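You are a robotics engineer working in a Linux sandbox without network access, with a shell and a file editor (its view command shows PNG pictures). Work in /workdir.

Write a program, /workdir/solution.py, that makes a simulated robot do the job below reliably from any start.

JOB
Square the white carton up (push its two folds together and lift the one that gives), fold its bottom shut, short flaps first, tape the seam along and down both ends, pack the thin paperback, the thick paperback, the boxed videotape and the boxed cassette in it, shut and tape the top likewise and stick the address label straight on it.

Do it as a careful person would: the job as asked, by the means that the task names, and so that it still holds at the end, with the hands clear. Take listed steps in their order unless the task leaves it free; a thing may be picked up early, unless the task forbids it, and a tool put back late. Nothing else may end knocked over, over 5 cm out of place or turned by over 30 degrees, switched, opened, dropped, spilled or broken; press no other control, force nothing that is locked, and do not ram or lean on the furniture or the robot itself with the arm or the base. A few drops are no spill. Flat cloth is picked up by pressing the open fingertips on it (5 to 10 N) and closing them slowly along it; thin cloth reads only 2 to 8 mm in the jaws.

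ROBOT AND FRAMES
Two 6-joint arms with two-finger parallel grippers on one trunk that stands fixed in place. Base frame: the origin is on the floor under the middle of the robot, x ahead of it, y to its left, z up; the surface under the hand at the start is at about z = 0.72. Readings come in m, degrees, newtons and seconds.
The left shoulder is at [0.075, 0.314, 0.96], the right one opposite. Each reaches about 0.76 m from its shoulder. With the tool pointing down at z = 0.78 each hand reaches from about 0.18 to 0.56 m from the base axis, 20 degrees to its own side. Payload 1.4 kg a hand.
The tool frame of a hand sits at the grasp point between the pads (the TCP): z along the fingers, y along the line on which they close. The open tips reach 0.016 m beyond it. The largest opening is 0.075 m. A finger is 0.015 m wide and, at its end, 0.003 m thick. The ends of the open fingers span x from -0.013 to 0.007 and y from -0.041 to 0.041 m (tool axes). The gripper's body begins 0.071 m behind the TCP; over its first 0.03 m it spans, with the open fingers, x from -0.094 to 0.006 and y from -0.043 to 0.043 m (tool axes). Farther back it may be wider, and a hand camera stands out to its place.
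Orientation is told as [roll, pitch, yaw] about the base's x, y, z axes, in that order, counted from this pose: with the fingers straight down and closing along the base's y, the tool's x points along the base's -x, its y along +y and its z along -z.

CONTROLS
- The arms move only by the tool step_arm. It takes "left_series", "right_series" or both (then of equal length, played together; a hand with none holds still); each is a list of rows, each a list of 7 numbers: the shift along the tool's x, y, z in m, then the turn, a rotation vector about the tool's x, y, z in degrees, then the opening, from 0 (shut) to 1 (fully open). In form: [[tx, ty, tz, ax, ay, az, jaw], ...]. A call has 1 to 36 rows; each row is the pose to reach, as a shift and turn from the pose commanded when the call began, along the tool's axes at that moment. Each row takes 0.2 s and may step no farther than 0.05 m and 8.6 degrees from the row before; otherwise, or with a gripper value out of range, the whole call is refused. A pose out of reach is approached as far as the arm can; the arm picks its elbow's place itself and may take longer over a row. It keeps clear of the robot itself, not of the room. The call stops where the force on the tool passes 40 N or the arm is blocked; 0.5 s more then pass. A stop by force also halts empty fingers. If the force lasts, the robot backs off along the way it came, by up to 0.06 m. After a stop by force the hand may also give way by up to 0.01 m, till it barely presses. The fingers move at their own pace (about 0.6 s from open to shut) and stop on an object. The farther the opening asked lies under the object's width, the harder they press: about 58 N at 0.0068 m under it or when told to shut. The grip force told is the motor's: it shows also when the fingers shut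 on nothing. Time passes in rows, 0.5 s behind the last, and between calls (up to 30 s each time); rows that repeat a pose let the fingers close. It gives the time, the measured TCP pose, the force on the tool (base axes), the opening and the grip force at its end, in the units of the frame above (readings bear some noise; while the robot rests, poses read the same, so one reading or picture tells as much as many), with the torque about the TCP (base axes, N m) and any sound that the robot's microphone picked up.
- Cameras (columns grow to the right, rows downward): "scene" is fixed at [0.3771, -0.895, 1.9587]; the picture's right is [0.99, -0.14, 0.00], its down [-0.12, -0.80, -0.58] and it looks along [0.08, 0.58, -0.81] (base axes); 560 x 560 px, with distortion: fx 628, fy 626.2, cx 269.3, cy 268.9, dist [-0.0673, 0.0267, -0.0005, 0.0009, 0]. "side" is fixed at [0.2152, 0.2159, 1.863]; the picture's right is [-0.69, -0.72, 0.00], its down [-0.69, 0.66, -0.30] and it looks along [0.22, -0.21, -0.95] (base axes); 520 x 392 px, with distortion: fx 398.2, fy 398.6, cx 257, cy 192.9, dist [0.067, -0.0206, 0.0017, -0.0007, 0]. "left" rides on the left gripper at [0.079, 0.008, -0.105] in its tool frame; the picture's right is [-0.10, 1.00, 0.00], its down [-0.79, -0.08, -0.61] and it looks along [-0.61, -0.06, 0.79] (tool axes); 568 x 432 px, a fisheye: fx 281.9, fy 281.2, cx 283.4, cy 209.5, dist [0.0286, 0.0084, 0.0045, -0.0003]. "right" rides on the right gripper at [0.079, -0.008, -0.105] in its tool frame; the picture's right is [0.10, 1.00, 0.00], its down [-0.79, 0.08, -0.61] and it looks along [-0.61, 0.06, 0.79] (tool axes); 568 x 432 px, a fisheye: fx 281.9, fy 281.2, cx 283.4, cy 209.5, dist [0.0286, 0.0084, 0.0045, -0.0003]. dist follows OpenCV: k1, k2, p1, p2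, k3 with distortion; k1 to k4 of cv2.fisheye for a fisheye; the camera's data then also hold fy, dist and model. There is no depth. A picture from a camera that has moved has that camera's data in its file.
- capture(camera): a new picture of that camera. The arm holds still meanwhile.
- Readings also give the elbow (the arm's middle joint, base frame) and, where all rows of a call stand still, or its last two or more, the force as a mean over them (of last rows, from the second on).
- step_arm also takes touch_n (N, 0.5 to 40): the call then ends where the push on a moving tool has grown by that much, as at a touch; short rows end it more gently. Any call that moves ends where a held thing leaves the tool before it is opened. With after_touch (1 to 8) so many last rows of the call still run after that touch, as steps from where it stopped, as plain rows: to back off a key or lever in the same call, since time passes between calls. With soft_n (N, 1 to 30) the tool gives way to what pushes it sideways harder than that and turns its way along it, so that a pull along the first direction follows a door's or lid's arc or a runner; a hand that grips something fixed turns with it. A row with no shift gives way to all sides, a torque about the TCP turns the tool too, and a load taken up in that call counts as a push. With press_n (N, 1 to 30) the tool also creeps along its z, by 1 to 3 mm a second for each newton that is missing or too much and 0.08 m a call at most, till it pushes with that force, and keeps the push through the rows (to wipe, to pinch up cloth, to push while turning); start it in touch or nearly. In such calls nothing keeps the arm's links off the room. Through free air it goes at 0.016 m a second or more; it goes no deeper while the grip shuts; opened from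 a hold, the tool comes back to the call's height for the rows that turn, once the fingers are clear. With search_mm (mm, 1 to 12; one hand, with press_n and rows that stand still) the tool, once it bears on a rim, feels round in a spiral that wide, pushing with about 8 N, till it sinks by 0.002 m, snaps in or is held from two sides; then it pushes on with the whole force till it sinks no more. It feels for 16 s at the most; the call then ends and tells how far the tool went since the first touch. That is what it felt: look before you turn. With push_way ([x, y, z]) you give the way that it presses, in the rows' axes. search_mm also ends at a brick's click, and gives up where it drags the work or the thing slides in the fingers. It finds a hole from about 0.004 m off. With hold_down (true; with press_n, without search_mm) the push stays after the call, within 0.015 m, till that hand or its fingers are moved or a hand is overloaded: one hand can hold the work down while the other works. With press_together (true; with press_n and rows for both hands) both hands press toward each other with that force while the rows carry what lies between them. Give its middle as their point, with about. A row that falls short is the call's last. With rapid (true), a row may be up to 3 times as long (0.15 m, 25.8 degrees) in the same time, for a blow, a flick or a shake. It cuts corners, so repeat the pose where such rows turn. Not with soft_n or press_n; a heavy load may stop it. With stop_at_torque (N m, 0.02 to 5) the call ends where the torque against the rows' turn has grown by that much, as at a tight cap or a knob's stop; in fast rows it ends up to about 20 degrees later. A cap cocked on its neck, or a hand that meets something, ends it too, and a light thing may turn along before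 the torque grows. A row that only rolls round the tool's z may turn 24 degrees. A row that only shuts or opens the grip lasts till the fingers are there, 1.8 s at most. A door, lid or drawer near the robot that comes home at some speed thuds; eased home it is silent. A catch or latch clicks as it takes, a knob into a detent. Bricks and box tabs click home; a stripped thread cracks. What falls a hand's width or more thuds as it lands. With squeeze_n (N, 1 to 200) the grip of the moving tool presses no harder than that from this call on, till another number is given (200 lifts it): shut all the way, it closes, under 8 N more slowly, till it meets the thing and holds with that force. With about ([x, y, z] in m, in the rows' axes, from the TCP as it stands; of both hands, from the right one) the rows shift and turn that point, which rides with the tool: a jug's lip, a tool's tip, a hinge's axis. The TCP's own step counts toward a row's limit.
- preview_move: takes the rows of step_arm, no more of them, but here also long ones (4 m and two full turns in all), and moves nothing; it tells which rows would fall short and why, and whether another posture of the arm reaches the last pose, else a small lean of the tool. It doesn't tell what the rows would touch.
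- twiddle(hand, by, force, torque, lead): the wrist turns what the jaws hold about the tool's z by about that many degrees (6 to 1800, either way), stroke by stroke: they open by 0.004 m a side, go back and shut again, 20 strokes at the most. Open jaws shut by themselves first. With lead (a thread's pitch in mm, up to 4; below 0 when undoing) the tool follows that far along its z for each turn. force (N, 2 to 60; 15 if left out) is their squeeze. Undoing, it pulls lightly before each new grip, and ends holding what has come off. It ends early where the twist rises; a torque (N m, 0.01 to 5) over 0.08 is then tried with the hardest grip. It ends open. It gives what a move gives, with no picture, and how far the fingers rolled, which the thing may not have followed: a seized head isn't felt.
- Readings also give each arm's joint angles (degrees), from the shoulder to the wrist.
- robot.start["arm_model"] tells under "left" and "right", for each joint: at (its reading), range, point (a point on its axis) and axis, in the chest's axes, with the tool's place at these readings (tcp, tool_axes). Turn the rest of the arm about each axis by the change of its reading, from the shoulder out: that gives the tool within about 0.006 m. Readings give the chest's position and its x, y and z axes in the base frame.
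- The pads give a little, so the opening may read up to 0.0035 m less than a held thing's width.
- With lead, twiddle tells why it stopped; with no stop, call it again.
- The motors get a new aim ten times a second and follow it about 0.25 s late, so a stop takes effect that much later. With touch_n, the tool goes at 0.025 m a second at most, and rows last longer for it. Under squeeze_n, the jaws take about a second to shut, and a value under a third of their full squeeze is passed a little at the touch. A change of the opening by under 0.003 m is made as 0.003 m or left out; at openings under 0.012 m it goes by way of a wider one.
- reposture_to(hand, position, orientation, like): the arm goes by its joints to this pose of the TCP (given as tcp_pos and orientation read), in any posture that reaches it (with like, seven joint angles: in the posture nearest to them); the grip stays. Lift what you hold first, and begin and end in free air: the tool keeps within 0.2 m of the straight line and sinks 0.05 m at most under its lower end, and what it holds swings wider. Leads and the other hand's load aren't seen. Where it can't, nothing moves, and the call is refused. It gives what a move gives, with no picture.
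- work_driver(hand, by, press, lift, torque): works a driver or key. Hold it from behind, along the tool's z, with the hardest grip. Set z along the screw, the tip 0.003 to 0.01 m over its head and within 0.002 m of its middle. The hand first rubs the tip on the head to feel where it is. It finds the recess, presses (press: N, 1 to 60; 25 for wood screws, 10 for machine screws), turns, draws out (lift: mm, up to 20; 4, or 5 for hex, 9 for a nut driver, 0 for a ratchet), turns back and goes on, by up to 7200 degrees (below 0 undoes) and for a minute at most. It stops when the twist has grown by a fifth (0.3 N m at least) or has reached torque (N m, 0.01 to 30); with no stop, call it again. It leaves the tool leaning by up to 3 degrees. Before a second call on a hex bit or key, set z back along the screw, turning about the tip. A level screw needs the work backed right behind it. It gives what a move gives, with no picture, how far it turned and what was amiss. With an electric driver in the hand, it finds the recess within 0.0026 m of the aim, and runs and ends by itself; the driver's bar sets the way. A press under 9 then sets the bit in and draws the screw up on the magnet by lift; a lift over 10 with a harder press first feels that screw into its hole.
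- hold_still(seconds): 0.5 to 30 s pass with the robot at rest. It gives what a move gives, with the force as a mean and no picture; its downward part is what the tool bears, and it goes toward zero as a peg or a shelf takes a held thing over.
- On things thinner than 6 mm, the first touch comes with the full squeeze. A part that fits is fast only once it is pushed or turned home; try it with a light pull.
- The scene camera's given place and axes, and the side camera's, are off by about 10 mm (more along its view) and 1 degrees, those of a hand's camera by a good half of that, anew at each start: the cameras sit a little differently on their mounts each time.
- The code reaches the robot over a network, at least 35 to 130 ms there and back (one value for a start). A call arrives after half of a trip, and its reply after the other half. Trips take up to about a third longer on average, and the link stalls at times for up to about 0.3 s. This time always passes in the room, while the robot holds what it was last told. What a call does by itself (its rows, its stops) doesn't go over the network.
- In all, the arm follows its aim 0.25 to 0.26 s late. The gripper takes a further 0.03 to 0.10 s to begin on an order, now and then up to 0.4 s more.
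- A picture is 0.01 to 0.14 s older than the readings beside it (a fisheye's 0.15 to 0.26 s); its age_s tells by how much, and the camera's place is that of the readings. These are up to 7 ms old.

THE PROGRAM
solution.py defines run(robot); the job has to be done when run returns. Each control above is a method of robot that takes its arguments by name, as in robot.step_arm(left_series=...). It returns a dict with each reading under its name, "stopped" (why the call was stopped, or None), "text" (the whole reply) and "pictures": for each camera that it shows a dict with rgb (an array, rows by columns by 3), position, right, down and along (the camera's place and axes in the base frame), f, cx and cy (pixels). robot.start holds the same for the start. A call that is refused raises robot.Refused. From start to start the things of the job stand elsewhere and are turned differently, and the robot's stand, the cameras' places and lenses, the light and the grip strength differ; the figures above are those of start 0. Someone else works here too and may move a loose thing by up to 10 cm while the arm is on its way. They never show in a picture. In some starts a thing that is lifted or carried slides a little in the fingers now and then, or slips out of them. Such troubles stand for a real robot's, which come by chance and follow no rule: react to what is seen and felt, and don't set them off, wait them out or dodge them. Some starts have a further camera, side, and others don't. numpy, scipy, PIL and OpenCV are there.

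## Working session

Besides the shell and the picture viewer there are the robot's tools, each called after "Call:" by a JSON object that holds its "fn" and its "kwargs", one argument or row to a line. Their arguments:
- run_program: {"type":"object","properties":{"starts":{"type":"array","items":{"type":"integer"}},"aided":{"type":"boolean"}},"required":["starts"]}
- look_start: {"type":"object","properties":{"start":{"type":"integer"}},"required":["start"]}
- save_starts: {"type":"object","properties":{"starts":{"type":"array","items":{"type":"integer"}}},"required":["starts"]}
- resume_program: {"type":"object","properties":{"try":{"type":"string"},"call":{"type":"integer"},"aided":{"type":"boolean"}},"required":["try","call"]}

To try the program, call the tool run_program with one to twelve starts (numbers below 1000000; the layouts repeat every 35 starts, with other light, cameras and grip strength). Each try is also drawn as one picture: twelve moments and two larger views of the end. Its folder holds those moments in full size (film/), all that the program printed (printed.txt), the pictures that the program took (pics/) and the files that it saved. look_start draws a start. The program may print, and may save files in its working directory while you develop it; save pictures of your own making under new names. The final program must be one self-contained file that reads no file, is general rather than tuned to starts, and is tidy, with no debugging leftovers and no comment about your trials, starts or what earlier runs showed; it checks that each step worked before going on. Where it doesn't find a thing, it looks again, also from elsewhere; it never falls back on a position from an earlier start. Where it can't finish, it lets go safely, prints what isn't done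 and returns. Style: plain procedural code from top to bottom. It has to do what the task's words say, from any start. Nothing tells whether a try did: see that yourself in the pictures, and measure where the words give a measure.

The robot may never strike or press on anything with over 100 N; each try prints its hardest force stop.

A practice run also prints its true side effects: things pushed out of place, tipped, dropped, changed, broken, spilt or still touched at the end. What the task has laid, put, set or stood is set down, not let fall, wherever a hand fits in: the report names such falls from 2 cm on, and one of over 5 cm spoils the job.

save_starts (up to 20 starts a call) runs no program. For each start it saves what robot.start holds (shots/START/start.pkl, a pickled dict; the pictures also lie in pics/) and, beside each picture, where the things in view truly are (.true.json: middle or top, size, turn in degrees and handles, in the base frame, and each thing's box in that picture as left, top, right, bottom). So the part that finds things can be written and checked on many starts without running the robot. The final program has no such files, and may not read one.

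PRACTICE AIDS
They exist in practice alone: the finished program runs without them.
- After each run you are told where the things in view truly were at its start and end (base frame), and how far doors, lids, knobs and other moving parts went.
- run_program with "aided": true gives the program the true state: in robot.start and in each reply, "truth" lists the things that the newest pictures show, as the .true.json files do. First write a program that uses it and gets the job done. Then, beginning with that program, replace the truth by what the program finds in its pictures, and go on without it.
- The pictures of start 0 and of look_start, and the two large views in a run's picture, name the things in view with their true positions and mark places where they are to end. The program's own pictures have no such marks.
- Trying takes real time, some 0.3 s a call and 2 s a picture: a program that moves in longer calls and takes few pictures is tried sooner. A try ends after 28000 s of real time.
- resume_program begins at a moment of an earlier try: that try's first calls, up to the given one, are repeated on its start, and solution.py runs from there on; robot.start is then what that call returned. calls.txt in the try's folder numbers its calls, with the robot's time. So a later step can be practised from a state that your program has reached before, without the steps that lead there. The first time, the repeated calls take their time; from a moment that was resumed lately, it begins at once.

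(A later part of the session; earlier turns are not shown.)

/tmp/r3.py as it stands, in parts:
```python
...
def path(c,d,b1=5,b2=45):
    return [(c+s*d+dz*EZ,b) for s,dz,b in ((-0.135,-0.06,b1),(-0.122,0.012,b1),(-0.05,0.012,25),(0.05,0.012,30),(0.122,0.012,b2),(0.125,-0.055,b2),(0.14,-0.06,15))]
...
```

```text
truly, at the start (base frame, m): white carton middle [0.422, 0.023, 0.722], turned -3.0 degrees; thin paperback middle [0.488, 0.314, 0.782], turned -170.0 degrees; white carton inside top [0.419, -0.034, 0.798], turned -3.0 degrees; thick paperback middle [0.433, 0.304, 0.783], turned -170.0 degrees; boxed videotape middle [0.375, 0.294, 0.78], turned -170.0 degrees; boxed cassette middle [0.323, 0.284, 0.763], turned -170.0 degrees; address label middle [0.402, -0.511, 0.803], turned -87.0 degrees; white carton left bottom flap middle [0.382, -0.072, 0.728], turned to 0.0 degrees (shut 90.0, open 0.0); white carton left wall middle [0.387, 0.025, 0.728], turned to 2.0 degrees (shut 90.0, open 0.0); white carton front bottom flap middle [0.417, -0.078, 0.722], turned to 0.0 degrees (shut 90.0, open 0.0); white carton left top flap middle [0.391, 0.122, 0.728], turned to 0.0 degrees (shut 90.0, open 0.0); order rack middle [0.406, 0.299, 0.735], turned -170.0 degrees; white carton front top flap middle [0.426, 0.125, 0.722], turned to 0.0 degrees (shut 90.0, open 0.0); white carton back bottom flap middle [0.567, -0.085, 0.731], turned to 0.0 degrees (shut 90.0, open 0.0); white carton back wall middle [0.571, 0.016, 0.731], turned to 178.0 degrees (shut 90.0, open 0.0); blue tape gun middle [0.458, -0.366, 0.757], turned 5.0 degrees
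truly, at the end (base frame, m): white carton middle [0.525, 0.023, 0.785], turned -49.0 degrees; thin paperback middle [0.519, -0.006, 0.781], turned -58.0 degrees; white carton inside top [0.467, -0.027, 0.728], turned -49.0 degrees; thick paperback middle [0.498, -0.019, 0.782], turned -60.0 degrees; boxed videotape middle [0.476, -0.038, 0.78], turned -62.0 degrees; boxed cassette middle [0.453, -0.106, 0.762], turned -51.0 degrees; address label middle [0.402, -0.511, 0.803], turned -87.0 degrees; white carton back top flap middle [0.438, -0.053, 0.848], turned to 90.2 degrees (shut 90.0, open 0.0); white carton left top flap middle [0.418, 0.028, 0.844], turned to 90.0 degrees (shut 90.0, open 0.0); white carton back wall middle [0.409, -0.078, 0.785], turned to 90.2 degrees (shut 90.0, open 0.0); white carton left wall middle [0.393, 0.057, 0.785], turned to 89.8 degrees (shut 90.0, open 0.0); white carton right top flap middle [0.515, -0.083, 0.844], turned to 90.0 degrees (shut 90.0, open 0.0); order rack middle [0.407, 0.299, 0.735], turned -169.0 degrees; white carton front top flap middle [0.496, -0.002, 0.848], turned to 90.3 degrees (shut 90.0, open 0.0); white carton right wall middle [0.54, -0.112, 0.785], turned to 89.8 degrees (shut 90.0, open 0.0); blue tape gun middle [0.453, -0.367, 0.757], turned 5.0 degrees
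truly, parts that move: white carton left bottom flap turns from 90 (shut) to 0 (open) degrees: 0 at the start, 0 to 106.6 on the way, 89.7 at the end; white carton left wall turns from 90 (shut) to 0 (open) degrees: 2 at the start, 2 to 135.1 on the way, 89.8 at the end; white carton front bottom flap turns from 90 (shut) to 0 (open) degrees: 0 at the start, -0.8 to 90.3 on the way, 90 at the end; white carton left top flap turns from 90 (shut) to 0 (open) degrees: 0 at the start, 0 to 94.1 on the way, 90 at the end; white carton front top flap turns from 90 (shut) to 0 (open) degrees: 0 at the start, -15.4 to 90.3 on the way, 90.3 at the end; white carton back bottom flap turns from 90 (shut) to 0 (open) degrees: 0 at the start, -19.5 to 90.3 on the way, 90 at the end; white carton back wall turns from 90 (shut) to 0 (open) degrees: 178 at the start, 45 to 178 on the way, 90.2 at the end; white carton back top flap turns from 90 (shut) to 0 (open) degrees: 0 at the start, -2.3 to 90.3 on the way, 90.2 at the end
Stopped: the tape doesn't lie along the seam and down both ends. Not done: tape the top, put the tape gun back, stick the label on.

start 10005: the program ran to its end; ended at 1036 s after 562 calls; force stops 0; side effects: none; picture: runs/146_start10005/film.png
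truly, at the start (base frame, m): white carton middle [0.503, -0.06, 0.722], turned -99.0 degrees; thin paperback middle [0.496, 0.227, 0.782], turned 110.0 degrees; white carton inside top [0.447, -0.051, 0.798], turned -99.0 degrees; thick paperback middle [0.476, 0.28, 0.783], turned 110.0 degrees; boxed videotape middle [0.455, 0.336, 0.78], turned 110.0 degrees; boxed cassette middle [0.437, 0.385, 0.763], turned 110.0 degrees; address label middle [0.444, -0.567, 0.803], turned -94.0 degrees; label feeder middle [0.47, -0.569, 0.765], turned -94.0 degrees; blue tape gun middle [0.518, -0.43, 0.757], turned -2.0 degrees; white carton right bottom flap middle [0.377, -0.227, 0.724], turned to -0.0 degrees (shut 90.0, open 0.0); taping board middle [0.514, -0.504, 0.724], turned -94.0 degrees; white carton back bottom flap middle [0.379, -0.191, 0.731], turned to 0.0 degrees (shut 90.0, open 0.0); order rack middle [0.466, 0.306, 0.735], turned 110.0 degrees; white carton right wall middle [0.473, -0.243, 0.724], turned to 2.0 degrees (shut 90.0, open 0.0); white carton back wall middle [0.479, -0.208, 0.731], turned to 178.0 degrees (shut 90.0, open 0.0)
truly, at the end (base frame, m): white carton middle [0.429, -0.095, 0.859], turned -32.0 degrees; thin paperback middle [0.496, 0.227, 0.782], turned 110.0 degrees; white carton inside top [0.47, -0.03, 0.916], turned -32.0 degrees; thick paperback middle [0.476, 0.28, 0.783], turned 110.0 degrees; boxed videotape middle [0.455, 0.336, 0.78], turned 110.0 degrees; boxed cassette middle [0.437, 0.385, 0.763], turned 110.0 degrees; address label middle [0.444, -0.567, 0.803], turned -94.0 degrees; white carton front bottom flap middle [0.45, -0.062, 0.922], turned to 90.2 degrees (shut 90.0, open 0.0); white carton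 left bottom flap middle [0.408, 0.009, 0.918], turned to 90.0 degrees (shut 90.0, open 0.0); white carton left wall middle [0.375, 0.03, 0.859], turned to 89.9 degrees (shut 90.0, open 0.0); white carton right bottom flap middle [0.533, -0.069, 0.918], turned to 90.0 degrees (shut 90.0, open 0.0); white carton back bottom flap middle [0.491, 0.003, 0.922], turned to 90.3 degrees (shut 90.0, open 0.0); white carton front top flap middle [0.43, -0.094, 0.758], turned to 0.6 degrees (shut 90.0, open 0.0); white carton back wall middle [0.511, 0.035, 0.859], turned to 90.1 degrees (shut 90.0, open 0.0); white carton left top flap middle [0.375, 0.03, 0.762], turned to -0.0 degrees (shut 90.0, open 0.0); order rack middle [0.466, 0.306, 0.735], turned 110.0 degrees
truly, parts that move: white carton right bottom flap turns from 90 (shut) to 0 (open) degrees: -0 at the start, -0 to 118.6 on the way, 90 at the end; white carton back bottom flap turns from 90 (shut) to 0 (open) degrees: 0 at the start, -10 to 90.3 on the way, 90.3 at the end; white carton right wall turns from 90 (shut) to 0 (open) degrees: 2 at the start, 2 to 135 on the way, 89.9 at the end; white carton back wall turns from 90 (shut) to 0 (open) degrees: 178 at the start, 45 to 178 on the way, 90.1 at the end; white carton back top flap turns from 90 (shut) to 0 (open) degrees: 0 at the start, -5.1 to 2.3 on the way, -2 at the end; white carton front bottom flap turns from 90 (shut) to 0 (open) degrees: 0 at the start, -1.4 to 90.3 on the way, 90.2 at the end; white carton left bottom flap turns from 90 (shut) to 0 (open) degrees: 0 at the start, 0 to 104.1 on the way, 90 at the end; white carton left wall turns from 90 (shut) to 0 (open) degrees: 2 at the start, 2 to 135 on the way, 89.9 at the end
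Stopped: the tape doesn't lie along the seam and down both ends. Not done: tape the bottom, lay the carton down, stand the carton on its bottom, pack the thin paperback, pack the thick paperback, pack the boxed videotape, pack the boxed cassette, crease the near top flap, fold the short top flaps, fold the long top flaps, tape the top, put the tape gun back, stick the label on.

start 20006: the program ran to its end; ended at 987 s after 559 calls; force stops 0; side effects: none; picture: runs/146_start20006/film.png
truly, at the start (base frame, m): white carton middle [0.485, 0.121, 0.722], turned -118.0 degrees; thin paperback middle [0.35, 0.413, 0.782], turned 18.0 degrees; white carton inside top [0.434, 0.148, 0.798], turned -118.0 degrees; thick paperback middle [0.404, 0.43, 0.783], turned 18.0 degrees; boxed videotape middle [0.46, 0.448, 0.78], turned 18.0 degrees; boxed cassette middle [0.511, 0.464, 0.763], turned 18.0 degrees; address label middle [0.426, -0.406, 0.803], turned -85.0 degrees; white carton back bottom flap middle [0.325, 0.036, 0.731], turned to 0.0 degrees (shut 90.0, open 0.0); white carton right bottom flap middle [0.312, 0.003, 0.724], turned to -0.0 degrees (shut 90.0, open 0.0); white carton back wall middle [0.415, -0.011, 0.731], turned to 178.0 degrees (shut 90.0, open 0.0); white carton front bottom flap middle [0.395, 0.169, 0.722], turned to 0.0 degrees (shut 90.0, open 0.0); white carton back top flap middle [0.504, -0.059, 0.731], turned to 0.0 degrees (shut 90.0, open 0.0); white carton left bottom flap middle [0.415, 0.198, 0.728], turned to 0.0 degrees (shut 90.0, open 0.0); order rack middle [0.43, 0.439, 0.735], turned 18.0 degrees; white carton left wall middle [0.501, 0.152, 0.728], turned to 2.0 degrees (shut 90.0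, open 0.0); blue tape gun middle [0.477, -0.259, 0.757], turned 7.0 degrees
truly, at the end (base frame, m): white carton middle [0.392, -0.079, 0.859], turned -41.0 degrees; thin paperback middle [0.35, 0.413, 0.782], turned 18.0 degrees; white carton inside top [0.442, -0.021, 0.916], turned -41.0 degrees; thick paperback middle [0.404, 0.43, 0.783], turned 18.0 degrees; boxed videotape middle [0.46, 0.448, 0.78], turned 18.0 degrees; boxed cassette middle [0.511, 0.464, 0.763], turned 18.0 degrees; address label middle [0.426, -0.406, 0.803], turned -85.0 degrees; white carton front bottom flap middle [0.417, -0.05, 0.922], turned to 90.2 degrees (shut 90.0, open 0.0); white carton left bottom flap middle [0.387, 0.027, 0.918], turned to 90.0 degrees (shut 90.0, open 0.0); white carton left wall middle [0.359, 0.053, 0.859], turned to 89.8 degrees (shut 90.0, open 0.0); white carton right bottom flap middle [0.498, -0.07, 0.918], turned to 90.0 degrees (shut 90.0, open 0.0); white carton back bottom flap middle [0.468, 0.008, 0.922], turned to 90.3 degrees (shut 90.0, open 0.0); white carton left top flap middle [0.359, 0.053, 0.762], turned to -0.0 degrees (shut 90.0, open 0.0); white carton right wall middle [0.527, -0.095, 0.859], turned to 89.8 degrees (shut 90.0, open 0.0); white carton front top flap middle [0.392, -0.078, 0.758], turned to 1.0 degrees (shut 90.0, open 0.0); white carton back wall middle [0.494, 0.036, 0.859], turned to 90.2 degrees (shut 90.0, open 0.0)
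truly, parts that move: white carton back bottom flap turns from 90 (shut) to 0 (open) degrees: 0 at the start, -10.4 to 90.3 on the way, 90.3 at the end; white carton right bottom flap turns from 90 (shut) to 0 (open) degrees: -0 at the start, -0 to 119.6 on the way, 90 at the end; white carton back wall turns from 90 (shut) to 0 (open) degrees: 178 at the start, 45 to 178 on the way, 90.2 at the end; white carton front bottom flap turns from 90 (shut) to 0 (open) degrees: 0 at the start, -5 to 90.3 on the way, 90.2 at the end; white carton back top flap turns from 90 (shut) to 0 (open) degrees: 0 at the start, -2.9 to 1.8 on the way, -0.2 at the end; white carton left bottom flap turns from 90 (shut) to 0 (open) degrees: 0 at the start, 0 to 106.2 on the way, 90 at the end; white carton left wall turns from 90 (shut) to 0 (open) degrees: 2 at the start, 2 to 135 on the way, 89.8 at the end; white carton right top flap turns from 90 (shut) to 0 (open) degrees: -0 at the start, -0 to -0 on the way, -0 at the end
Stopped: the tape doesn't lie along the seam and down both ends. Not done: tape the bottom, lay the carton down, stand the carton on its bottom, pack the thin paperback, pack the thick paperback, pack the boxed videotape, pack the boxed cassette, crease the near top flap, fold the short top flaps, fold the long top flaps, tape the top, put the tape gun back, stick the label on.

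start 30007: the program ran to its end; ended at 1198 s after 672 calls; force stops 0; side effects: none; picture: runs/146_start30007/film.png
truly, at the start (base frame, m): white carton middle [0.495, 0.045, 0.722], turned -90.0 degrees; thin paperback middle [0.573, 0.428, 0.782], turned -94.0 degrees; white carton inside top [0.437, 0.045, 0.798], turned -90.0 degrees; thick paperback middle [0.569, 0.372, 0.783], turned -94.0 degrees; boxed videotape middle [0.565, 0.312, 0.78], turned -94.0 degrees; boxed cassette middle [0.562, 0.259, 0.763], turned -94.0 degrees; address label middle [0.445, -0.448, 0.803], turned -90.0 degrees; white carton back bottom flap middle [0.393, -0.105, 0.731], turned to 0.0 degrees (shut 90.0, open 0.0); white carton right bottom flap middle [0.397, -0.14, 0.724], turned to -0.0 degrees (shut 90.0, open 0.0); white carton front bottom flap middle [0.393, 0.045, 0.722], turned to 0.0 degrees (shut 90.0, open 0.0); white carton left bottom flap middle [0.397, 0.08, 0.728], turned to 0.0 degrees (shut 90.0, open 0.0); white carton back wall middle [0.494, -0.105, 0.731], turned to 178.0 degrees (shut 90.0, open 0.0); white carton right wall middle [0.494, -0.14, 0.724], turned to 2.0 degrees (shut 90.0, open 0.0); white carton left wall middle [0.495, 0.08, 0.728], turned to 2.0 degrees (shut 90.0, open 0.0); white carton back top flap middle [0.596, -0.105, 0.731], turned to 0.0 degrees (shut 90.0, open 0.0); blue tape gun middle [0.508, -0.306, 0.757], turned 2.0 degrees
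truly, at the end (base frame, m): white carton middle [0.513, -0.036, 0.785], turned -100.0 degrees; thin paperback middle [0.483, -0.044, 0.781], turned -108.0 degrees; white carton inside top [0.437, -0.022, 0.728], turned -100.0 degrees; thick paperback middle [0.458, -0.044, 0.782], turned -106.0 degrees; boxed videotape middle [0.431, -0.025, 0.78], turned -127.0 degrees; boxed cassette middle [0.364, -0.058, 0.762], turned -101.0 degrees; address label middle [0.42, -0.019, 0.85], turned -11.0 degrees; white carton right top flap middle [0.424, -0.095, 0.844], turned to 89.9 degrees (shut 90.0, open 0.0); white carton right wall middle [0.417, -0.132, 0.785], turned to 89.8 degrees (shut 90.0, open 0.0); white carton back top flap middle [0.399, -0.015, 0.848], turned to 90.2 degrees (shut 90.0, open 0.0); white carton left top flap middle [0.45, 0.05, 0.844], turned to 89.9 degrees (shut 90.0, open 0.0); white carton front top flap middle [0.475, -0.029, 0.848], turned to 90.1 degrees (shut 90.0, open 0.0); white carton left wall middle [0.457, 0.088, 0.785], turned to 89.8 degrees (shut 90.0, open 0.0); white carton back wall middle [0.362, -0.009, 0.785], turned to 90.2 degrees (shut 90.0, open 0.0); white carton right bottom flap middle [0.424, -0.095, 0.725], turned to 89.7 degrees (shut 90.0, open 0.0); blue tape gun middle [0.504, -0.307, 0.757], turned 2.0 degrees
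truly, parts that move: white carton back bottom flap turns from 90 (shut) to 0 (open) degrees: 0 at the start, -17.4 to 90.3 on the way, 90 at the end; white carton right bottom flap turns from 90 (shut) to 0 (open) degrees: -0 at the start, -0.8 to 117.3 on the way, 89.7 at the end; white carton front bottom flap turns from 90 (shut) to 0 (open) degrees: 0 at the start, -2.4 to 90.3 on the way, 90 at the end; white carton left bottom flap turns from 90 (shut) to 0 (open) degrees: 0 at the start, -2.8 to 109 on the way, 89.7 at the end; white carton back wall turns from 90 (shut) to 0 (open) degrees: 178 at the start, 45 to 178 on the way, 90.2 at the end; white carton right wall turns from 90 (shut) to 0 (open) degrees: 2 at the start, 2 to 135.1 on the way, 89.8 at the end; white carton left wall turns from 90 (shut) to 0 (open) degrees: 2 at the start, 2 to 135 on the way, 89.8 at the end; white carton back top flap turns from 90 (shut) to 0 (open) degrees: 0 at the start, -2.1 to 90.3 on the way, 90.2 at the end
The carton is packed, taped and labelled.

start 50008: the program ran to its end; ended at 901 s after 535 calls; force stops 0; side effects: none; picture: runs/146_start50008/film.png
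truly, at the start (base frame, m): white carton middle [0.436, 0.114, 0.722], turned -90.0 degrees; thin paperback middle [0.569, 0.502, 0.782], turned -121.0 degrees; white carton inside top [0.379, 0.115, 0.798], turned -90.0 degrees; thick paperback middle [0.54, 0.454, 0.783], turned -121.0 degrees; boxed videotape middle [0.509, 0.403, 0.78], turned -121.0 degrees; boxed cassette middle [0.482, 0.358, 0.763], turned -121.0 degrees; address label middle [0.468, -0.427, 0.803], turned -84.0 degrees; label feeder middle [0.494, -0.425, 0.765], turned -84.0 degrees; taping board middle [0.525, -0.353, 0.724], turned -84.0 degrees; blue tape gun middle [0.516, -0.279, 0.757], turned 8.0 degrees; white carton right bottom flap middle [0.337, -0.07, 0.724], turned to -0.0 degrees (shut 90.0, open 0.0); white carton right wall middle [0.435, -0.071, 0.724], turned to 2.0 degrees (shut 90.0, open 0.0); white carton back bottom flap middle [0.333, -0.035, 0.731], turned to 0.0 degrees (shut 90.0, open 0.0); white carton back wall middle [0.435, -0.036, 0.731], turned to 178.0 degrees (shut 90.0, open 0.0)
truly, at the end (base frame, m): white carton middle [0.38, -0.102, 0.859], turned -45.0 degrees; thin paperback middle [0.569, 0.502, 0.782], turned -121.0 degrees; white carton inside top [0.434, -0.048, 0.916], turned -45.0 degrees; thick paperback middle [0.54, 0.454, 0.783], turned -121.0 degrees; boxed videotape middle [0.509, 0.403, 0.78], turned -121.0 degrees; boxed cassette middle [0.482, 0.358, 0.763], turned -121.0 degrees; address label middle [0.468, -0.427, 0.803], turned -84.0 degrees; white carton front bottom flap middle [0.407, -0.076, 0.922], turned to 90.2 degrees (shut 90.0, open 0.0); white carton left wall middle [0.356, 0.031, 0.859], turned to 89.7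 degrees (shut 90.0, open 0.0); white carton left bottom flap middle [0.383, 0.004, 0.918], turned to 90.0 degrees (shut 90.0, open 0.0); white carton back bottom flap middle [0.462, -0.021, 0.922], turned to 90.3 degrees (shut 90.0, open 0.0); white carton right wall middle [0.514, -0.128, 0.859], turned to 89.7 degrees (shut 90.0, open 0.0); white carton front top flap middle [0.38, -0.102, 0.758], turned to 1.0 degrees (shut 90.0, open 0.0); white carton left top flap middle [0.356, 0.031, 0.762], turned to -0.0 degrees (shut 90.0, open 0.0); white carton back wall middle [0.489, 0.005, 0.859], turned to 90.3 degrees (shut 90.0, open 0.0); white carton right top flap middle [0.513, -0.128, 0.762], turned to -0.0 degrees (shut 90.0, open 0.0)
truly, parts that move: white carton right bottom flap turns from 90 (shut) to 0 (open) degrees: -0 at the start, -0 to 114.7 on the way, 90 at the end; white carton right wall turns from 90 (shut) to 0 (open) degrees: 2 at the start, 2 to 135 on the way, 89.7 at the end; white carton back bottom flap turns from 90 (shut) to 0 (open) degrees: 0 at the start, -13.8 to 90.3 on the way, 90.3 at the end; white carton back wall turns from 90 (shut) to 0 (open) degrees: 178 at the start, 45 to 178 on the way, 90.3 at the end; white carton right top flap turns from 90 (shut) to 0 (open) degrees: -0 at the start, -0 to -0 on the way, -0 at the end; white carton front bottom flap turns from 90 (shut) to 0 (open) degrees: 0 at the start, -5.2 to 90.3 on the way, 90.2 at the end; white carton left bottom flap turns from 90 (shut) to 0 (open) degrees: 0 at the start, -0.5 to 105.2 on the way, 90 at the end; white carton left wall turns from 90 (shut) to 0 (open) degrees: 2 at the start, 2 to 135 on the way, 89.7 at the end
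Stopped: the tape doesn't lie along the seam and down both ends. Not done: tape the bottom, lay the carton down, stand the carton on its bottom, pack the thin paperback, pack the thick paperback, pack the boxed videotape, pack the boxed cassette, crease the near top flap, fold the short top flaps, fold the long top flaps, tape the top, put the tape gun back, stick the label on.

start 77777: the program ran to its end; ended at 1167 s after 671 calls; force stops 0; side effects: none; picture: runs/146_start77777/film.png
truly, at the start (base frame, m): white carton middle [0.507, 0.041, 0.722], turned -103.0 degrees; thin paperback middle [0.629, 0.469, 0.782], turned -113.0 degrees; white carton inside top [0.452, 0.053, 0.798], turned -103.0 degrees; thick paperback middle [0.607, 0.417, 0.783], turned -113.0 degrees; boxed videotape middle [0.584, 0.362, 0.78], turned -113.0 degrees; boxed cassette middle [0.563, 0.314, 0.763], turned -113.0 degrees; address label middle [0.457, -0.455, 0.803], turned -86.0 degrees; label feeder middle [0.483, -0.453, 0.765], turned -86.0 degrees; taping board middle [0.518, -0.383, 0.724], turned -86.0 degrees; blue tape gun middle [0.512, -0.309, 0.757], turned 6.0 degrees; white carton right bottom flap middle [0.371, -0.118, 0.724], turned to -0.0 degrees (shut 90.0, open 0.0); white carton right wall middle [0.466, -0.14, 0.724], turned to 2.0 degrees (shut 90.0, open 0.0); white carton back bottom flap middle [0.375, -0.083, 0.731], turned to 0.0 degrees (shut 90.0, open 0.0); white carton back wall middle [0.474, -0.105, 0.731], turned to 178.0 degrees (shut 90.0, open 0.0)
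truly, at the end (base frame, m): white carton middle [0.52, -0.02, 0.785], turned -93.0 degrees; thin paperback middle [0.499, -0.04, 0.781], turned -101.0 degrees; white carton inside top [0.444, -0.015, 0.728], turned -93.0 degrees; thick paperback middle [0.474, -0.036, 0.782], turned -102.0 degrees; boxed videotape middle [0.446, -0.026, 0.78], turned -109.0 degrees; boxed cassette middle [0.382, -0.058, 0.762], turned -95.0 degrees; address label middle [0.419, -0.012, 0.85], turned -2.0 degrees; white carton right top flap middle [0.44, -0.089, 0.844], turned to 89.9 degrees (shut 90.0, open 0.0); white carton left top flap middle [0.448, 0.058, 0.844], turned to 89.9 degrees (shut 90.0, open 0.0); white carton back top flap middle [0.405, -0.013, 0.848], turned to 90.2 degrees (shut 90.0, open 0.0); white carton right wall middle [0.437, -0.127, 0.785], turned to 89.9 degrees (shut 90.0, open 0.0); white carton left wall middle [0.45, 0.096, 0.785], turned to 89.9 degrees (shut 90.0, open 0.0); white carton back wall middle [0.367, -0.011, 0.785], turned to 90.1 degrees (shut 90.0, open 0.0); white carton front top flap middle [0.482, -0.017, 0.848], turned to 90.1 degrees (shut 90.0, open 0.0); white carton left bottom flap middle [0.448, 0.058, 0.725], turned to 89.7 degrees (shut 90.0, open 0.0); white carton back bottom flap middle [0.405, -0.013, 0.722], turned to 90.0 degrees (shut 90.0, open 0.0)
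truly, parts that move: white carton right bottom flap turns from 90 (shut) to 0 (open) degrees: -0 at the start, -0.7 to 124.2 on the way, 89.7 at the end; white carton right wall turns from 90 (shut) to 0 (open) degrees: 2 at the start, 2 to 135 on the way, 89.9 at the end; white carton back bottom flap turns from 90 (shut) to 0 (open) degrees: 0 at the start, -9.8 to 90.3 on the way, 90 at the end; white carton back wall turns from 90 (shut) to 0 (open) degrees: 178 at the start, 45 to 178 on the way, 90.1 at the end; white carton back top flap turns from 90 (shut) to 0 (open) degrees: 0 at the start, -0.8 to 90.3 on the way, 90.2 at the end; white carton front bottom flap turns from 90 (shut) to 0 (open) degrees: 0 at the start, -3 to 90.3 on the way, 90 at the end; white carton left bottom flap turns from 90 (shut) to 0 (open) degrees: 0 at the start, 0 to 106 on the way, 89.7 at the end; white carton left wall turns from 90 (shut) to 0 (open) degrees: 2 at the start, 2 to 135 on the way, 89.9 at the end
The carton is packed, taped and labelled.

start 100010: the program ran to its end; ended at 1299 s after 697 calls; force stops 0; side effects: none; picture: runs/146_start100010/film.png
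truly, at the start (base frame, m): thin paperback middle [0.465, 0.397, 0.782], turned -179.0 degrees; white carton inside top [0.432, 0.111, 0.798], turned -65.0 degrees; thick paperback middle [0.409, 0.396, 0.783], turned -179.0 degrees; boxed videotape middle [0.35, 0.396, 0.78], turned -179.0 degrees; boxed cassette middle [0.297, 0.395, 0.763], turned -179.0 degrees; address label middle [0.397, -0.404, 0.803], turned -92.0 degrees; label feeder middle [0.423, -0.405, 0.765], turned -92.0 degrees; blue tape gun middle [0.466, -0.265, 0.757], turned 0.0 degrees; taping board middle [0.465, -0.339, 0.724], turned -92.0 degrees; white carton right bottom flap middle [0.476, -0.074, 0.724], turned to -0.0 degrees (shut 90.0, open 0.0); white carton back bottom flap middle [0.457, -0.044, 0.731], turned to 0.0 degrees (shut 90.0, open 0.0); order rack middle [0.381, 0.396, 0.735], turned -179.0 degrees; white carton back wall middle [0.548, 0.0, 0.731], turned to 178.0 degrees (shut 90.0, open 0.0); white carton front bottom flap middle [0.393, 0.092, 0.722], turned to 0.0 degrees (shut 90.0, open 0.0); orange t-shirt middle [0.791, -0.452, 0.752], its own corners (two of the hem, then the upper outer ends) [[0.795, -0.531, 0.721], [0.787, -0.459, 0.721], [0.889, -0.403, 0.721], [0.714, -0.507, 0.721]], the middle of its top edge [0.813, -0.368, 0.725], 20% lying open; white carton back top flap middle [0.64, 0.044, 0.731], turned to 0.0 degrees (shut 90.0, open 0.0)
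truly, at the end (base frame, m): thin paperback middle [0.487, -0.051, 0.781], turned -104.0 degrees; white carton inside top [0.432, -0.034, 0.728], turned -93.0 degrees; thick paperback middle [0.462, -0.05, 0.782], turned -103.0 degrees; boxed videotape middle [0.434, -0.046, 0.78], turned -107.0 degrees; boxed cassette middle [0.369, -0.084, 0.762], turned -94.0 degrees; address label middle [0.413, -0.033, 0.85], turned -3.0 degrees; white carton right top flap middle [0.428, -0.108, 0.844], turned to 89.9 degrees (shut 90.0, open 0.0); white carton back top flap middle [0.393, -0.033, 0.848], turned to 90.2 degrees (shut 90.0, open 0.0); white carton right wall middle [0.426, -0.146, 0.785], turned to 89.8 degrees (shut 90.0, open 0.0); white carton left top flap middle [0.435, 0.039, 0.844], turned to 89.9 degrees (shut 90.0, open 0.0); white carton front top flap middle [0.47, -0.036, 0.848], turned to 90.1 degrees (shut 90.0, open 0.0); white carton back wall middle [0.355, -0.031, 0.785], turned to 90.2 degrees (shut 90.0, open 0.0); white carton left wall middle [0.437, 0.077, 0.785], turned to 89.8 degrees (shut 90.0, open 0.0); blue tape gun middle [0.464, -0.267, 0.757], turned -2.0 degrees; label feeder middle [0.423, -0.405, 0.765], turned -92.0 degrees; white carton back bottom flap middle [0.393, -0.033, 0.722], turned to 90.0 degrees (shut 90.0, open 0.0)
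truly, parts that move: white carton right bottom flap turns from 90 (shut) to 0 (open) degrees: -0 at the start, -0 to 120.3 on the way, 89.7 at the end; white carton back bottom flap turns from 90 (shut) to 0 (open) degrees: 0 at the start, -16.1 to 90.3 on the way, 90 at the end; white carton back wall turns from 90 (shut) to 0 (open) degrees: 178 at the start, 45 to 178 on the way, 90.2 at the end; white carton front bottom flap turns from 90 (shut) to 0 (open) degrees: 0 at the start, -1.5 to 90.3 on the way, 90 at the end; white carton back top flap turns from 90 (shut) to 0 (open) degrees: 0 at the start, -1.1 to 90.3 on the way, 90.2 at the end; white carton left bottom flap turns from 90 (shut) to 0 (open) degrees: 0 at the start, 0 to 104.7 on the way, 89.7 at the end; white carton left wall turns from 90 (shut) to 0 (open) degrees: 2 at the start, 2 to 135 on the way, 89.8 at the end; white carton left top flap turns from 90 (shut) to 0 (open) degrees: 0 at the start, 0 to 94.1 on the way, 89.9 at the end
The carton is packed, taped and labelled.

start 123456: the program ran to its end; ended at 1096 s after 629 calls; force stops 0; side effects: none; picture: runs/146_start123456/film.png
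truly, at the start (base frame, m): white carton middle [0.448, 0.067, 0.722], turned -54.0 degrees; thin paperback middle [0.423, 0.429, 0.782], turned -76.0 degrees; white carton inside top [0.402, 0.034, 0.798], turned -54.0 degrees; thick paperback middle [0.436, 0.375, 0.783], turned -76.0 degrees; boxed videotape middle [0.451, 0.317, 0.78], turned -76.0 degrees; boxed cassette middle [0.463, 0.265, 0.763], turned -76.0 degrees; address label middle [0.436, -0.452, 0.803], turned -84.0 degrees; white carton left bottom flap middle [0.349, 0.038, 0.728], turned to 0.0 degrees (shut 90.0, open 0.0); white carton front bottom flap middle [0.366, 0.007, 0.722], turned to 0.0 degrees (shut 90.0, open 0.0); white carton back bottom flap middle [0.455, -0.113, 0.731], turned to 0.0 degrees (shut 90.0, open 0.0); white carton left wall middle [0.427, 0.096, 0.728], turned to 2.0 degrees (shut 90.0, open 0.0); white carton back wall middle [0.537, -0.053, 0.731], turned to 178.0 degrees (shut 90.0, open 0.0); order rack middle [0.443, 0.347, 0.735], turned -76.0 degrees; white carton left top flap middle [0.505, 0.154, 0.728], turned to 0.0 degrees (shut 90.0, open 0.0); white carton front top flap middle [0.529, 0.128, 0.722], turned to 0.0 degrees (shut 90.0, open 0.0); blue tape gun middle [0.484, -0.304, 0.757], turned 8.0 degrees
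truly, at the end (base frame, m): white carton middle [0.499, -0.033, 0.785], turned -95.0 degrees; thin paperback middle [0.477, -0.046, 0.781], turned -106.0 degrees; thick paperback middle [0.453, -0.043, 0.782], turned -106.0 degrees; boxed videotape middle [0.423, -0.04, 0.78], turned -108.0 degrees; boxed cassette middle [0.361, -0.067, 0.762], turned -97.0 degrees; address label middle [0.405, -0.025, 0.85], turned -6.0 degrees; white carton right top flap middle [0.416, -0.1, 0.844], turned to 89.9 degrees (shut 90.0, open 0.0); white carton left top flap middle [0.429, 0.047, 0.844], turned to 89.9 degrees (shut 90.0, open 0.0); white carton back top flap middle [0.384, -0.023, 0.848], turned to 90.2 degrees (shut 90.0, open 0.0); white carton right wall middle [0.412, -0.138, 0.785], turned to 89.7 degrees (shut 90.0, open 0.0); white carton left wall middle [0.433, 0.085, 0.785], turned to 89.7 degrees (shut 90.0, open 0.0); white carton front top flap middle [0.461, -0.03, 0.848], turned to 90.1 degrees (shut 90.0, open 0.0); white carton back wall middle [0.346, -0.02, 0.785], turned to 90.3 degrees (shut 90.0, open 0.0); blue tape gun middle [0.48, -0.306, 0.757], turned 7.0 degrees; white carton left bottom flap middle [0.429, 0.047, 0.725], turned to 89.7 degrees (shut 90.0, open 0.0); order rack middle [0.443, 0.347, 0.735], turned -76.0 degrees
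truly, parts that move: white carton left bottom flap turns from 90 (shut) to 0 (open) degrees: 0 at the start, 0 to 107.8 on the way, 89.7 at the end; white carton front bottom flap turns from 90 (shut) to 0 (open) degrees: 0 at the start, -2.6 to 90.3 on the way, 90 at the end; white carton back bottom flap turns from 90 (shut) to 0 (open) degrees: 0 at the start, -22.4 to 90.3 on the way, 90 at the end; white carton left wall turns from 90 (shut) to 0 (open) degrees: 2 at the start, 2 to 135 on the way, 89.7 at the end; white carton back wall turns from 90 (shut) to 0 (open) degrees: 178 at the start, 45 to 178 on the way, 90.3 at the end; white carton left top flap turns from 90 (shut) to 0 (open) degrees: 0 at the start, 0 to 94.1 on the way, 89.9 at the end; white carton front top flap turns from 90 (shut) to 0 (open) degrees: 0 at the start, -15.2 to 90.3 on the way, 90.1 at the end; white carton right bottom flap turns from 90 (shut) to 0 (open) degrees: -0 at the start, -0 to 118.4 on the way, 89.7 at the end
The carton is packed, taped and labelled.

start 200012: the program ran to its end; ended at 1107 s after 660 calls; force stops 0; side effects: none; picture: runs/146_start200012/film.png
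truly, at the start (base frame, m): thin paperback middle [0.527, 0.223, 0.782], turned 98.0 degrees; white carton inside top [0.451, 0.062, 0.798], turned -88.0 degrees; thick paperback middle [0.52, 0.278, 0.783], turned 98.0 degrees; boxed videotape middle [0.512, 0.337, 0.78], turned 98.0 degrees; boxed cassette middle [0.505, 0.39, 0.763], turned 98.0 degrees; address label middle [0.405, -0.451, 0.803], turned -88.0 degrees; white carton back bottom flap middle [0.412, -0.09, 0.731], turned to 0.0 degrees (shut 90.0, open 0.0); white carton right bottom flap middle [0.417, -0.125, 0.724], turned to -0.0 degrees (shut 90.0, open 0.0); white carton front bottom flap middle [0.407, 0.06, 0.722], turned to 0.0 degrees (shut 90.0, open 0.0); white carton left bottom flap middle [0.409, 0.095, 0.728], turned to 0.0 degrees (shut 90.0, open 0.0); white carton back wall middle [0.513, -0.086, 0.731], turned to 178.0 degrees (shut 90.0, open 0.0); order rack middle [0.516, 0.306, 0.735], turned 98.0 degrees; white carton right wall middle [0.514, -0.121, 0.724], turned to 2.0 degrees (shut 90.0, open 0.0); white carton left wall middle [0.507, 0.099, 0.728], turned to 2.0 degrees (shut 90.0, open 0.0); blue tape gun middle [0.465, -0.307, 0.757], turned 4.0 degrees; white carton back top flap middle [0.614, -0.083, 0.731], turned to 0.0 degrees (shut 90.0, open 0.0)
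truly, at the end (base frame, m): white carton middle [0.495, -0.033, 0.785], turned -94.0 degrees; thin paperback middle [0.472, -0.048, 0.781], turned -103.0 degrees; white carton inside top [0.418, -0.027, 0.728], turned -94.0 degrees; thick paperback middle [0.448, -0.043, 0.782], turned -104.0 degrees; boxed videotape middle [0.417, -0.039, 0.78], turned -107.0 degrees; boxed cassette middle [0.355, -0.071, 0.762], turned -96.0 degrees; address label middle [0.4, -0.023, 0.85], turned -3.0 degrees; white carton right top flap middle [0.413, -0.101, 0.844], turned to 89.9 degrees (shut 90.0, open 0.0); white carton back top flap middle [0.38, -0.024, 0.848], turned to 90.2 degrees (shut 90.0, open 0.0); white carton left top flap middle [0.424, 0.046, 0.844], turned to 89.8 degrees (shut 90.0, open 0.0); white carton right wall middle [0.41, -0.139, 0.785], turned to 89.9 degrees (shut 90.0, open 0.0); white carton left wall middle [0.426, 0.084, 0.785], turned to 89.9 degrees (shut 90.0, open 0.0); white carton front top flap middle [0.457, -0.03, 0.848], turned to 90.1 degrees (shut 90.0, open 0.0); white carton back wall middle [0.342, -0.022, 0.785], turned to 90.1 degrees (shut 90.0, open 0.0); blue tape gun middle [0.459, -0.31, 0.757], turned 3.0 degrees; white carton left bottom flap middle [0.424, 0.046, 0.725], turned to 89.7 degrees (shut 90.0, open 0.0)
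truly, parts that move: white carton back bottom flap turns from 90 (shut) to 0 (open) degrees: 0 at the start, -32 to 90.3 on the way, 90 at the end; white carton right bottom flap turns from 90 (shut) to 0 (open) degrees: -0 at the start, -2.7 to 120.9 on the way, 89.7 at the end; white carton front bottom flap turns from 90 (shut) to 0 (open) degrees: 0 at the start, -2.4 to 90.3 on the way, 90 at the end; white carton left bottom flap turns from 90 (shut) to 0 (open) degrees: 0 at the start, 0 to 106.4 on the way, 89.7 at the end; white carton back wall turns from 90 (shut) to 0 (open) degrees: 178 at the start, 45 to 178 on the way, 90.1 at the end; white carton right wall turns from 90 (shut) to 0 (open) degrees: 2 at the start, 2 to 135.1 on the way, 89.9 at the end; white carton left wall turns from 90 (shut) to 0 (open) degrees: 2 at the start, 2 to 135.1 on the way, 89.9 at the end; white carton back top flap turns from 90 (shut) to 0 (open) degrees: 0 at the start, -1.8 to 90.3 on the way, 90.2 at the end
The carton is packed, taped and labelled.
```

```bash
cd /workdir && cp tidy_143.py solution.py; n=$(grep -n "along the seam and down both ends" solution.py | tail -1 | cut -d: -f1); grep -n "along the seam and down both" solution.py; sed -n "$((n-135)),$((n+25))p" solution.py
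```

```text
1906:    """Whether the pictures show tape along the seam and down both ends; a hand goes to look at an end that is hidden."""
1931:        raise Again("the tape doesn't lie along the seam and down both ends")
    if reply["stopped"]:
        S["trim"] = 0.5 * S["trim"]
    else:
        lack = (vec(d, 0, z) - roller_now()) * (along == 0, 1, up == 0)
        S["trim"] = np.clip(S["trim"] + np.clip(0.7 * lack, -0.008, 0.008), -0.02, 0.02)
    return reply["text"].partition("heard:")[2]


def side_hold(force, above=0.0, jaw=0.0):
    """The left hand bearing on the far long flap, clear of the gun's track."""
    R = axes(S["carton"]["R"] @ rot(EZ, 150) @ vec(sind(68), 0, -cosd(68)), x=-EZ) @ rot(EZ, -79)
    return leaning("left", finger(rim_at(0.085, -0.062, CARD + above), R, jaw), force)


def room_to_tape(c):
    """The least room by a carton: of the right arm with the gun to it, in its joints and to the left arm, and of the left
    hand at the near flap to the robot's stand."""
    kept, S["carton"] = S["carton"], c
    hold, gun, walls = arm_balls("left", *side_hold(-14 * EZ)), gun_load(*TAPING_GRIP), panels(c)
    taking = np.vstack([arm_balls("right", *over_gun(S["parking"], TAPING_GRIP, lift, 0.64)) for lift in (0, 0.07)])
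    creasing = arm_balls("left", *pinch(1, 0, 67, 0.104, 0.058, 0.5))
    least = min(gap(taking, walls) - 0.012, gap(gun_balls(S["parking"]), walls), gap(creasing, S["room"]["trunk"]) + 0.012)
    for point in ((-0.175, -0.045, -59), (0.14, -0.014, 56), (ON_WALL, -0.055, 56)):
        p, R, _ = gun_way(*point, TAPING_GRIP)
        balls = np.vstack([arm_balls("right", p, R, 0.3), np.c_[p + gun[:, :3] @ R.T, gun[:, 3]]])
        least = min(least, solve("right", p, R)[1] / 700, between(hold, balls))
    S["carton"] = kept
    return least


def fetch_gun():
    """Brings the gun to the carton's far end; if it slides or tips in the fingers on the way, it is laid down and taken anew."""
    def held_well():
        see_gun()
        at, R = S["grip"]
        return abs(at[0] - TAPING_GRIP[0][0]) < 0.013 and np.linalg.norm(rotvec(R @ TAPING_GRIP[1].T)) < 10
    for _ in range(4):
        take_gun(TAPING_GRIP)
        go(right=over_gun(S["gun"], S["grip"], 0.1), step=0.02, rest=1)
        if held_well():
            travel("right", gun_way(-0.175, -0.045, -59), rest=1)
            if held_well():
                return
        park_held_gun()
    raise Trouble("the tape gun doesn't stay in the fingers")


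def tape_far_end():
    held, seam = S["carton"], S["carton"]["R"][:, 0]
    watch()
    if apart(held, S["carton"], 0.012, 5):
        raise Again("the carton was moved")
    put_carton(held)
    S["trim"], S["hold"] = np.zeros(3), on_both(90, -18 * EZ)
    roll((-0.145, -0.055, -59, 0, 0))
    for push in (4, 6, 8):
        roll((-ON_WALL, -0.055, -59, 0, 0), (-ON_WALL, -0.055, -59, push, 0), hold=[S["hold"], on_both(90, -18 * EZ + (1 - push) * seam)])
        if "rip" in roll((-ON_WALL, -0.025, -59, push, 0)):
            break
        roll((-ON_WALL - 0.004, -0.025, -59, 0, 0), (-ON_WALL - 0.004, -0.055, -59, 0, 0), hold=[on_both(90, -18 * EZ)])
    roll((-ON_WALL, 0.003, -58, push - 1, 0))
    roll((-0.135, 0.008, -56, 0, 0), (-0.13, 0.03, -40, 0, 0), (-0.102, 0.033, 0, 0, 0), hold=[on_both(90, -18 * EZ)], step=0.015)


def tape_along():
    """Rolls along the seam; half way, the left hand moves from the seam to the side."""
    for d in (-0.1, -0.092, -0.084):
        roll((d, 0.033, 0, 0, 0), (d, ON_TOP, 0, 0, 0), (d, ON_TOP, 0, 0, -5))
        if roller_now()[0] > -0.112:
            break
        roll((-0.125, 0.035, 0, 0, 0))
    for d in (-0.07, -0.03, 0.015):
        roll((d, ON_TOP, 3, 0, -6))
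    go(left=[on_both(90, 0 * EZ, 0.01, 0.085), on_both(90, 0 * EZ, 0.035, 0.13)])
    travel("left", side_hold(0 * EZ, 0.035))
    S["hold"] = side_hold(-14 * EZ)
    go(left=[side_hold(0 * EZ, 0.004), S["hold"]], step=0.012, rest=1)
    watch()
    for d, slant, push in ((0.06, 12, 6), (0.11, 20, 4.5)):
        roll((d, ON_TOP, slant, 0, -push))


def tape_near_end():
    """Rolls down the near end, and tips the gun till its blade cuts the tape."""
    roll((0.112, 0.028, 24, 0, 0), (0.138, 0.022, 42, 0, 0), (0.14, -0.014, 56, 0, 0), step=0.015)
    roll((ON_WALL, -0.014, 56, 0, 0), (ON_WALL, -0.014, 56, -4, 0), hold=[S["hold"], side_hold(-14 * EZ + 2.5 * S["carton"]["R"][:, 0])])
    for z in (-0.035, -0.055):
        roll((ON_WALL, z, 56, -4, 0))
    for slant in (28, 20, 12):
        heard = roll((ON_WALL, -0.055, slant + 16, -3, 0), (ON_WALL, -0.055, slant, -3, 0))
        heard += roll((0.145, -0.055, slant, 0, 0), hold=[side_hold(-14 * EZ)])
        if "snap" in heard:
            break
    roll((0.15, -0.045, 30, 0, 0), (0.145, 0.04, 20, 0, 0), (-0.04, 0.08, 0, 0, 0), step=0.02)
    free = side_hold(0 * EZ, 0.012, 0.1)
    go(left=[side_hold(0 * EZ, 0.004), free, moved(free, 0.03 * (EZ - 2 * free[1][:, 2]))], step=0.015)


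def brown(cams, points, out):
    """The part of some points on a face of the carton, of those in view, at which tape shows; None if they are hidden."""
    shown = seen = np.zeros(len(points), bool)
    across = vec(-0.05, 0, 0.05)[:, None] * S["carton"]["R"][:, 1]
    for cam in cams:
        values, clear = sample(cam, paint(cam, "warm"), project(cam, points[:, None] + across))
        clear = clear.all(1) & (unit(cam["at"] - points[0]) @ out > 0.2)
        shown, seen = shown | clear & (values[:, 1] - values[:, ::2].min(1) > 0.3), seen | clear
    return shown.sum() / seen.sum() if seen.mean() > 0.5 else None


def tape_shows():
    """Whether the pictures show tape along the seam and down both ends; a hand goes to look at an end that is hidden."""
    seam, _, up = S["carton"]["R"].T
    parts = [brown(S["cams"], np.array([rim_at(d, 0, CARD) for d in np.linspace(-0.1, 0.1, 21)]), up)]
    for side, h, sideways in ((-1, "right", 58), (1, "left", 0)):
        points = np.array([rim_at(side * (LONG / 2 + CARD), 0, z) for z in np.linspace(-0.036, -0.008, 8)])
        parts.append(brown(S["cams"], points, side * seam))
        if parts[-1] is None:
            parts[-1] = brown([view(h, points[0], sideways, 0.26)], points, side * seam)
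            aside(h)
    return all(part is None or part > 0.7 for part in parts)


def tape_seam():
    """Lays one strip up the far end, along the seam and down the near end."""
    park_gun()
    hold_shut()
    fetch_gun()
    tape_far_end()
    S["heard"] = ""
    tape_along()
    torn = "snap" in S["heard"]
    tape_near_end()
    park_held_gun()
    locate()
    if torn or S["carton"]["flaps"][0, 1::2].min() < 70 or not tape_shows():
        raise Again("the tape doesn't lie along the seam and down both ends")


# ---------------------------------------------------------------- turning the carton between both hands

def end_grip(h, x, c, clear=0.0, force=0.0):
    """A hand's shut fingertips at the middle of an end wall; x tells how it is toed in, pitched and rolled."""
    side = (1, -1)[h == "right"]
    d, m, u = c["R"].T
    R = axes(-side * sind(x[0]) * d - cosd(x[0]) * (cosd(x[1]) * u + sind(x[1]) * m), x=d) @ rot(EZ, x[2] - 90)
    return leaning(h, finger(c["at"] + side * (LONG / 2 + CARD + 0.002 + clear) * d - 0.008 * u, R, 0), -side * force * d)


def tipped(c, goal, tip, s, lift=0.0):
    """The standing carton, part of its way to (x, y, azimuth), where it is tipped toward the robot by an angle."""
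    R = rot(EZ, (goal[2] - heading(c["R"][:, 0])) * min(1, 1.6 * s)) @ rot(c["R"][:, 0], tip * s) @ c["R"]
    at = c["at"] + (goal - c["at"]) * s * (2 - s)
    at[2] = TABLE + lift - R[2] @ vec(0, -WIDE / 2 - CARD, TABLE - c["at"][2])
    return carton(at, R, c["shear"], c["flaps"])


def leeway(h, c):
    """How far off an end wall a hand comes down: farther where the flap over that wall leans out."""
    return 0.045 if c["flaps"][0, 2 * HANDS.index(h)] < -4 else 0.025
```

```bash
cd /workdir && cat > lastn.py <<'E'
import sys, glob, os
from PIL import Image, ImageDraw
ds = sys.argv[3:]; n = int(sys.argv[1])
w = 1800 // n
W = Image.new("RGB", (1800, w * len(ds)))
for i, d in enumerate(ds):
    fs = sorted(glob.glob("runs/" + d + "/pics/*.png"), key=lambda f: int(os.path.basename(f).split("_")[0]))[-n:]
    for j, f in enumerate(fs):
        im = Image.open(f).convert("RGB"); im.thumbnail((w, w))
        ImageDraw.Draw(im).text((4, 4), d.split("start")[1] + " " + os.path.basename(f), fill="yellow")
        W.paste(im, (j * w, i * w))
W.save(sys.argv[2])
E
python3 lastn.py 6 v/a.png 146_start5004 146_start10005 146_start20006 146_start50008
```

```text
(no output)
```

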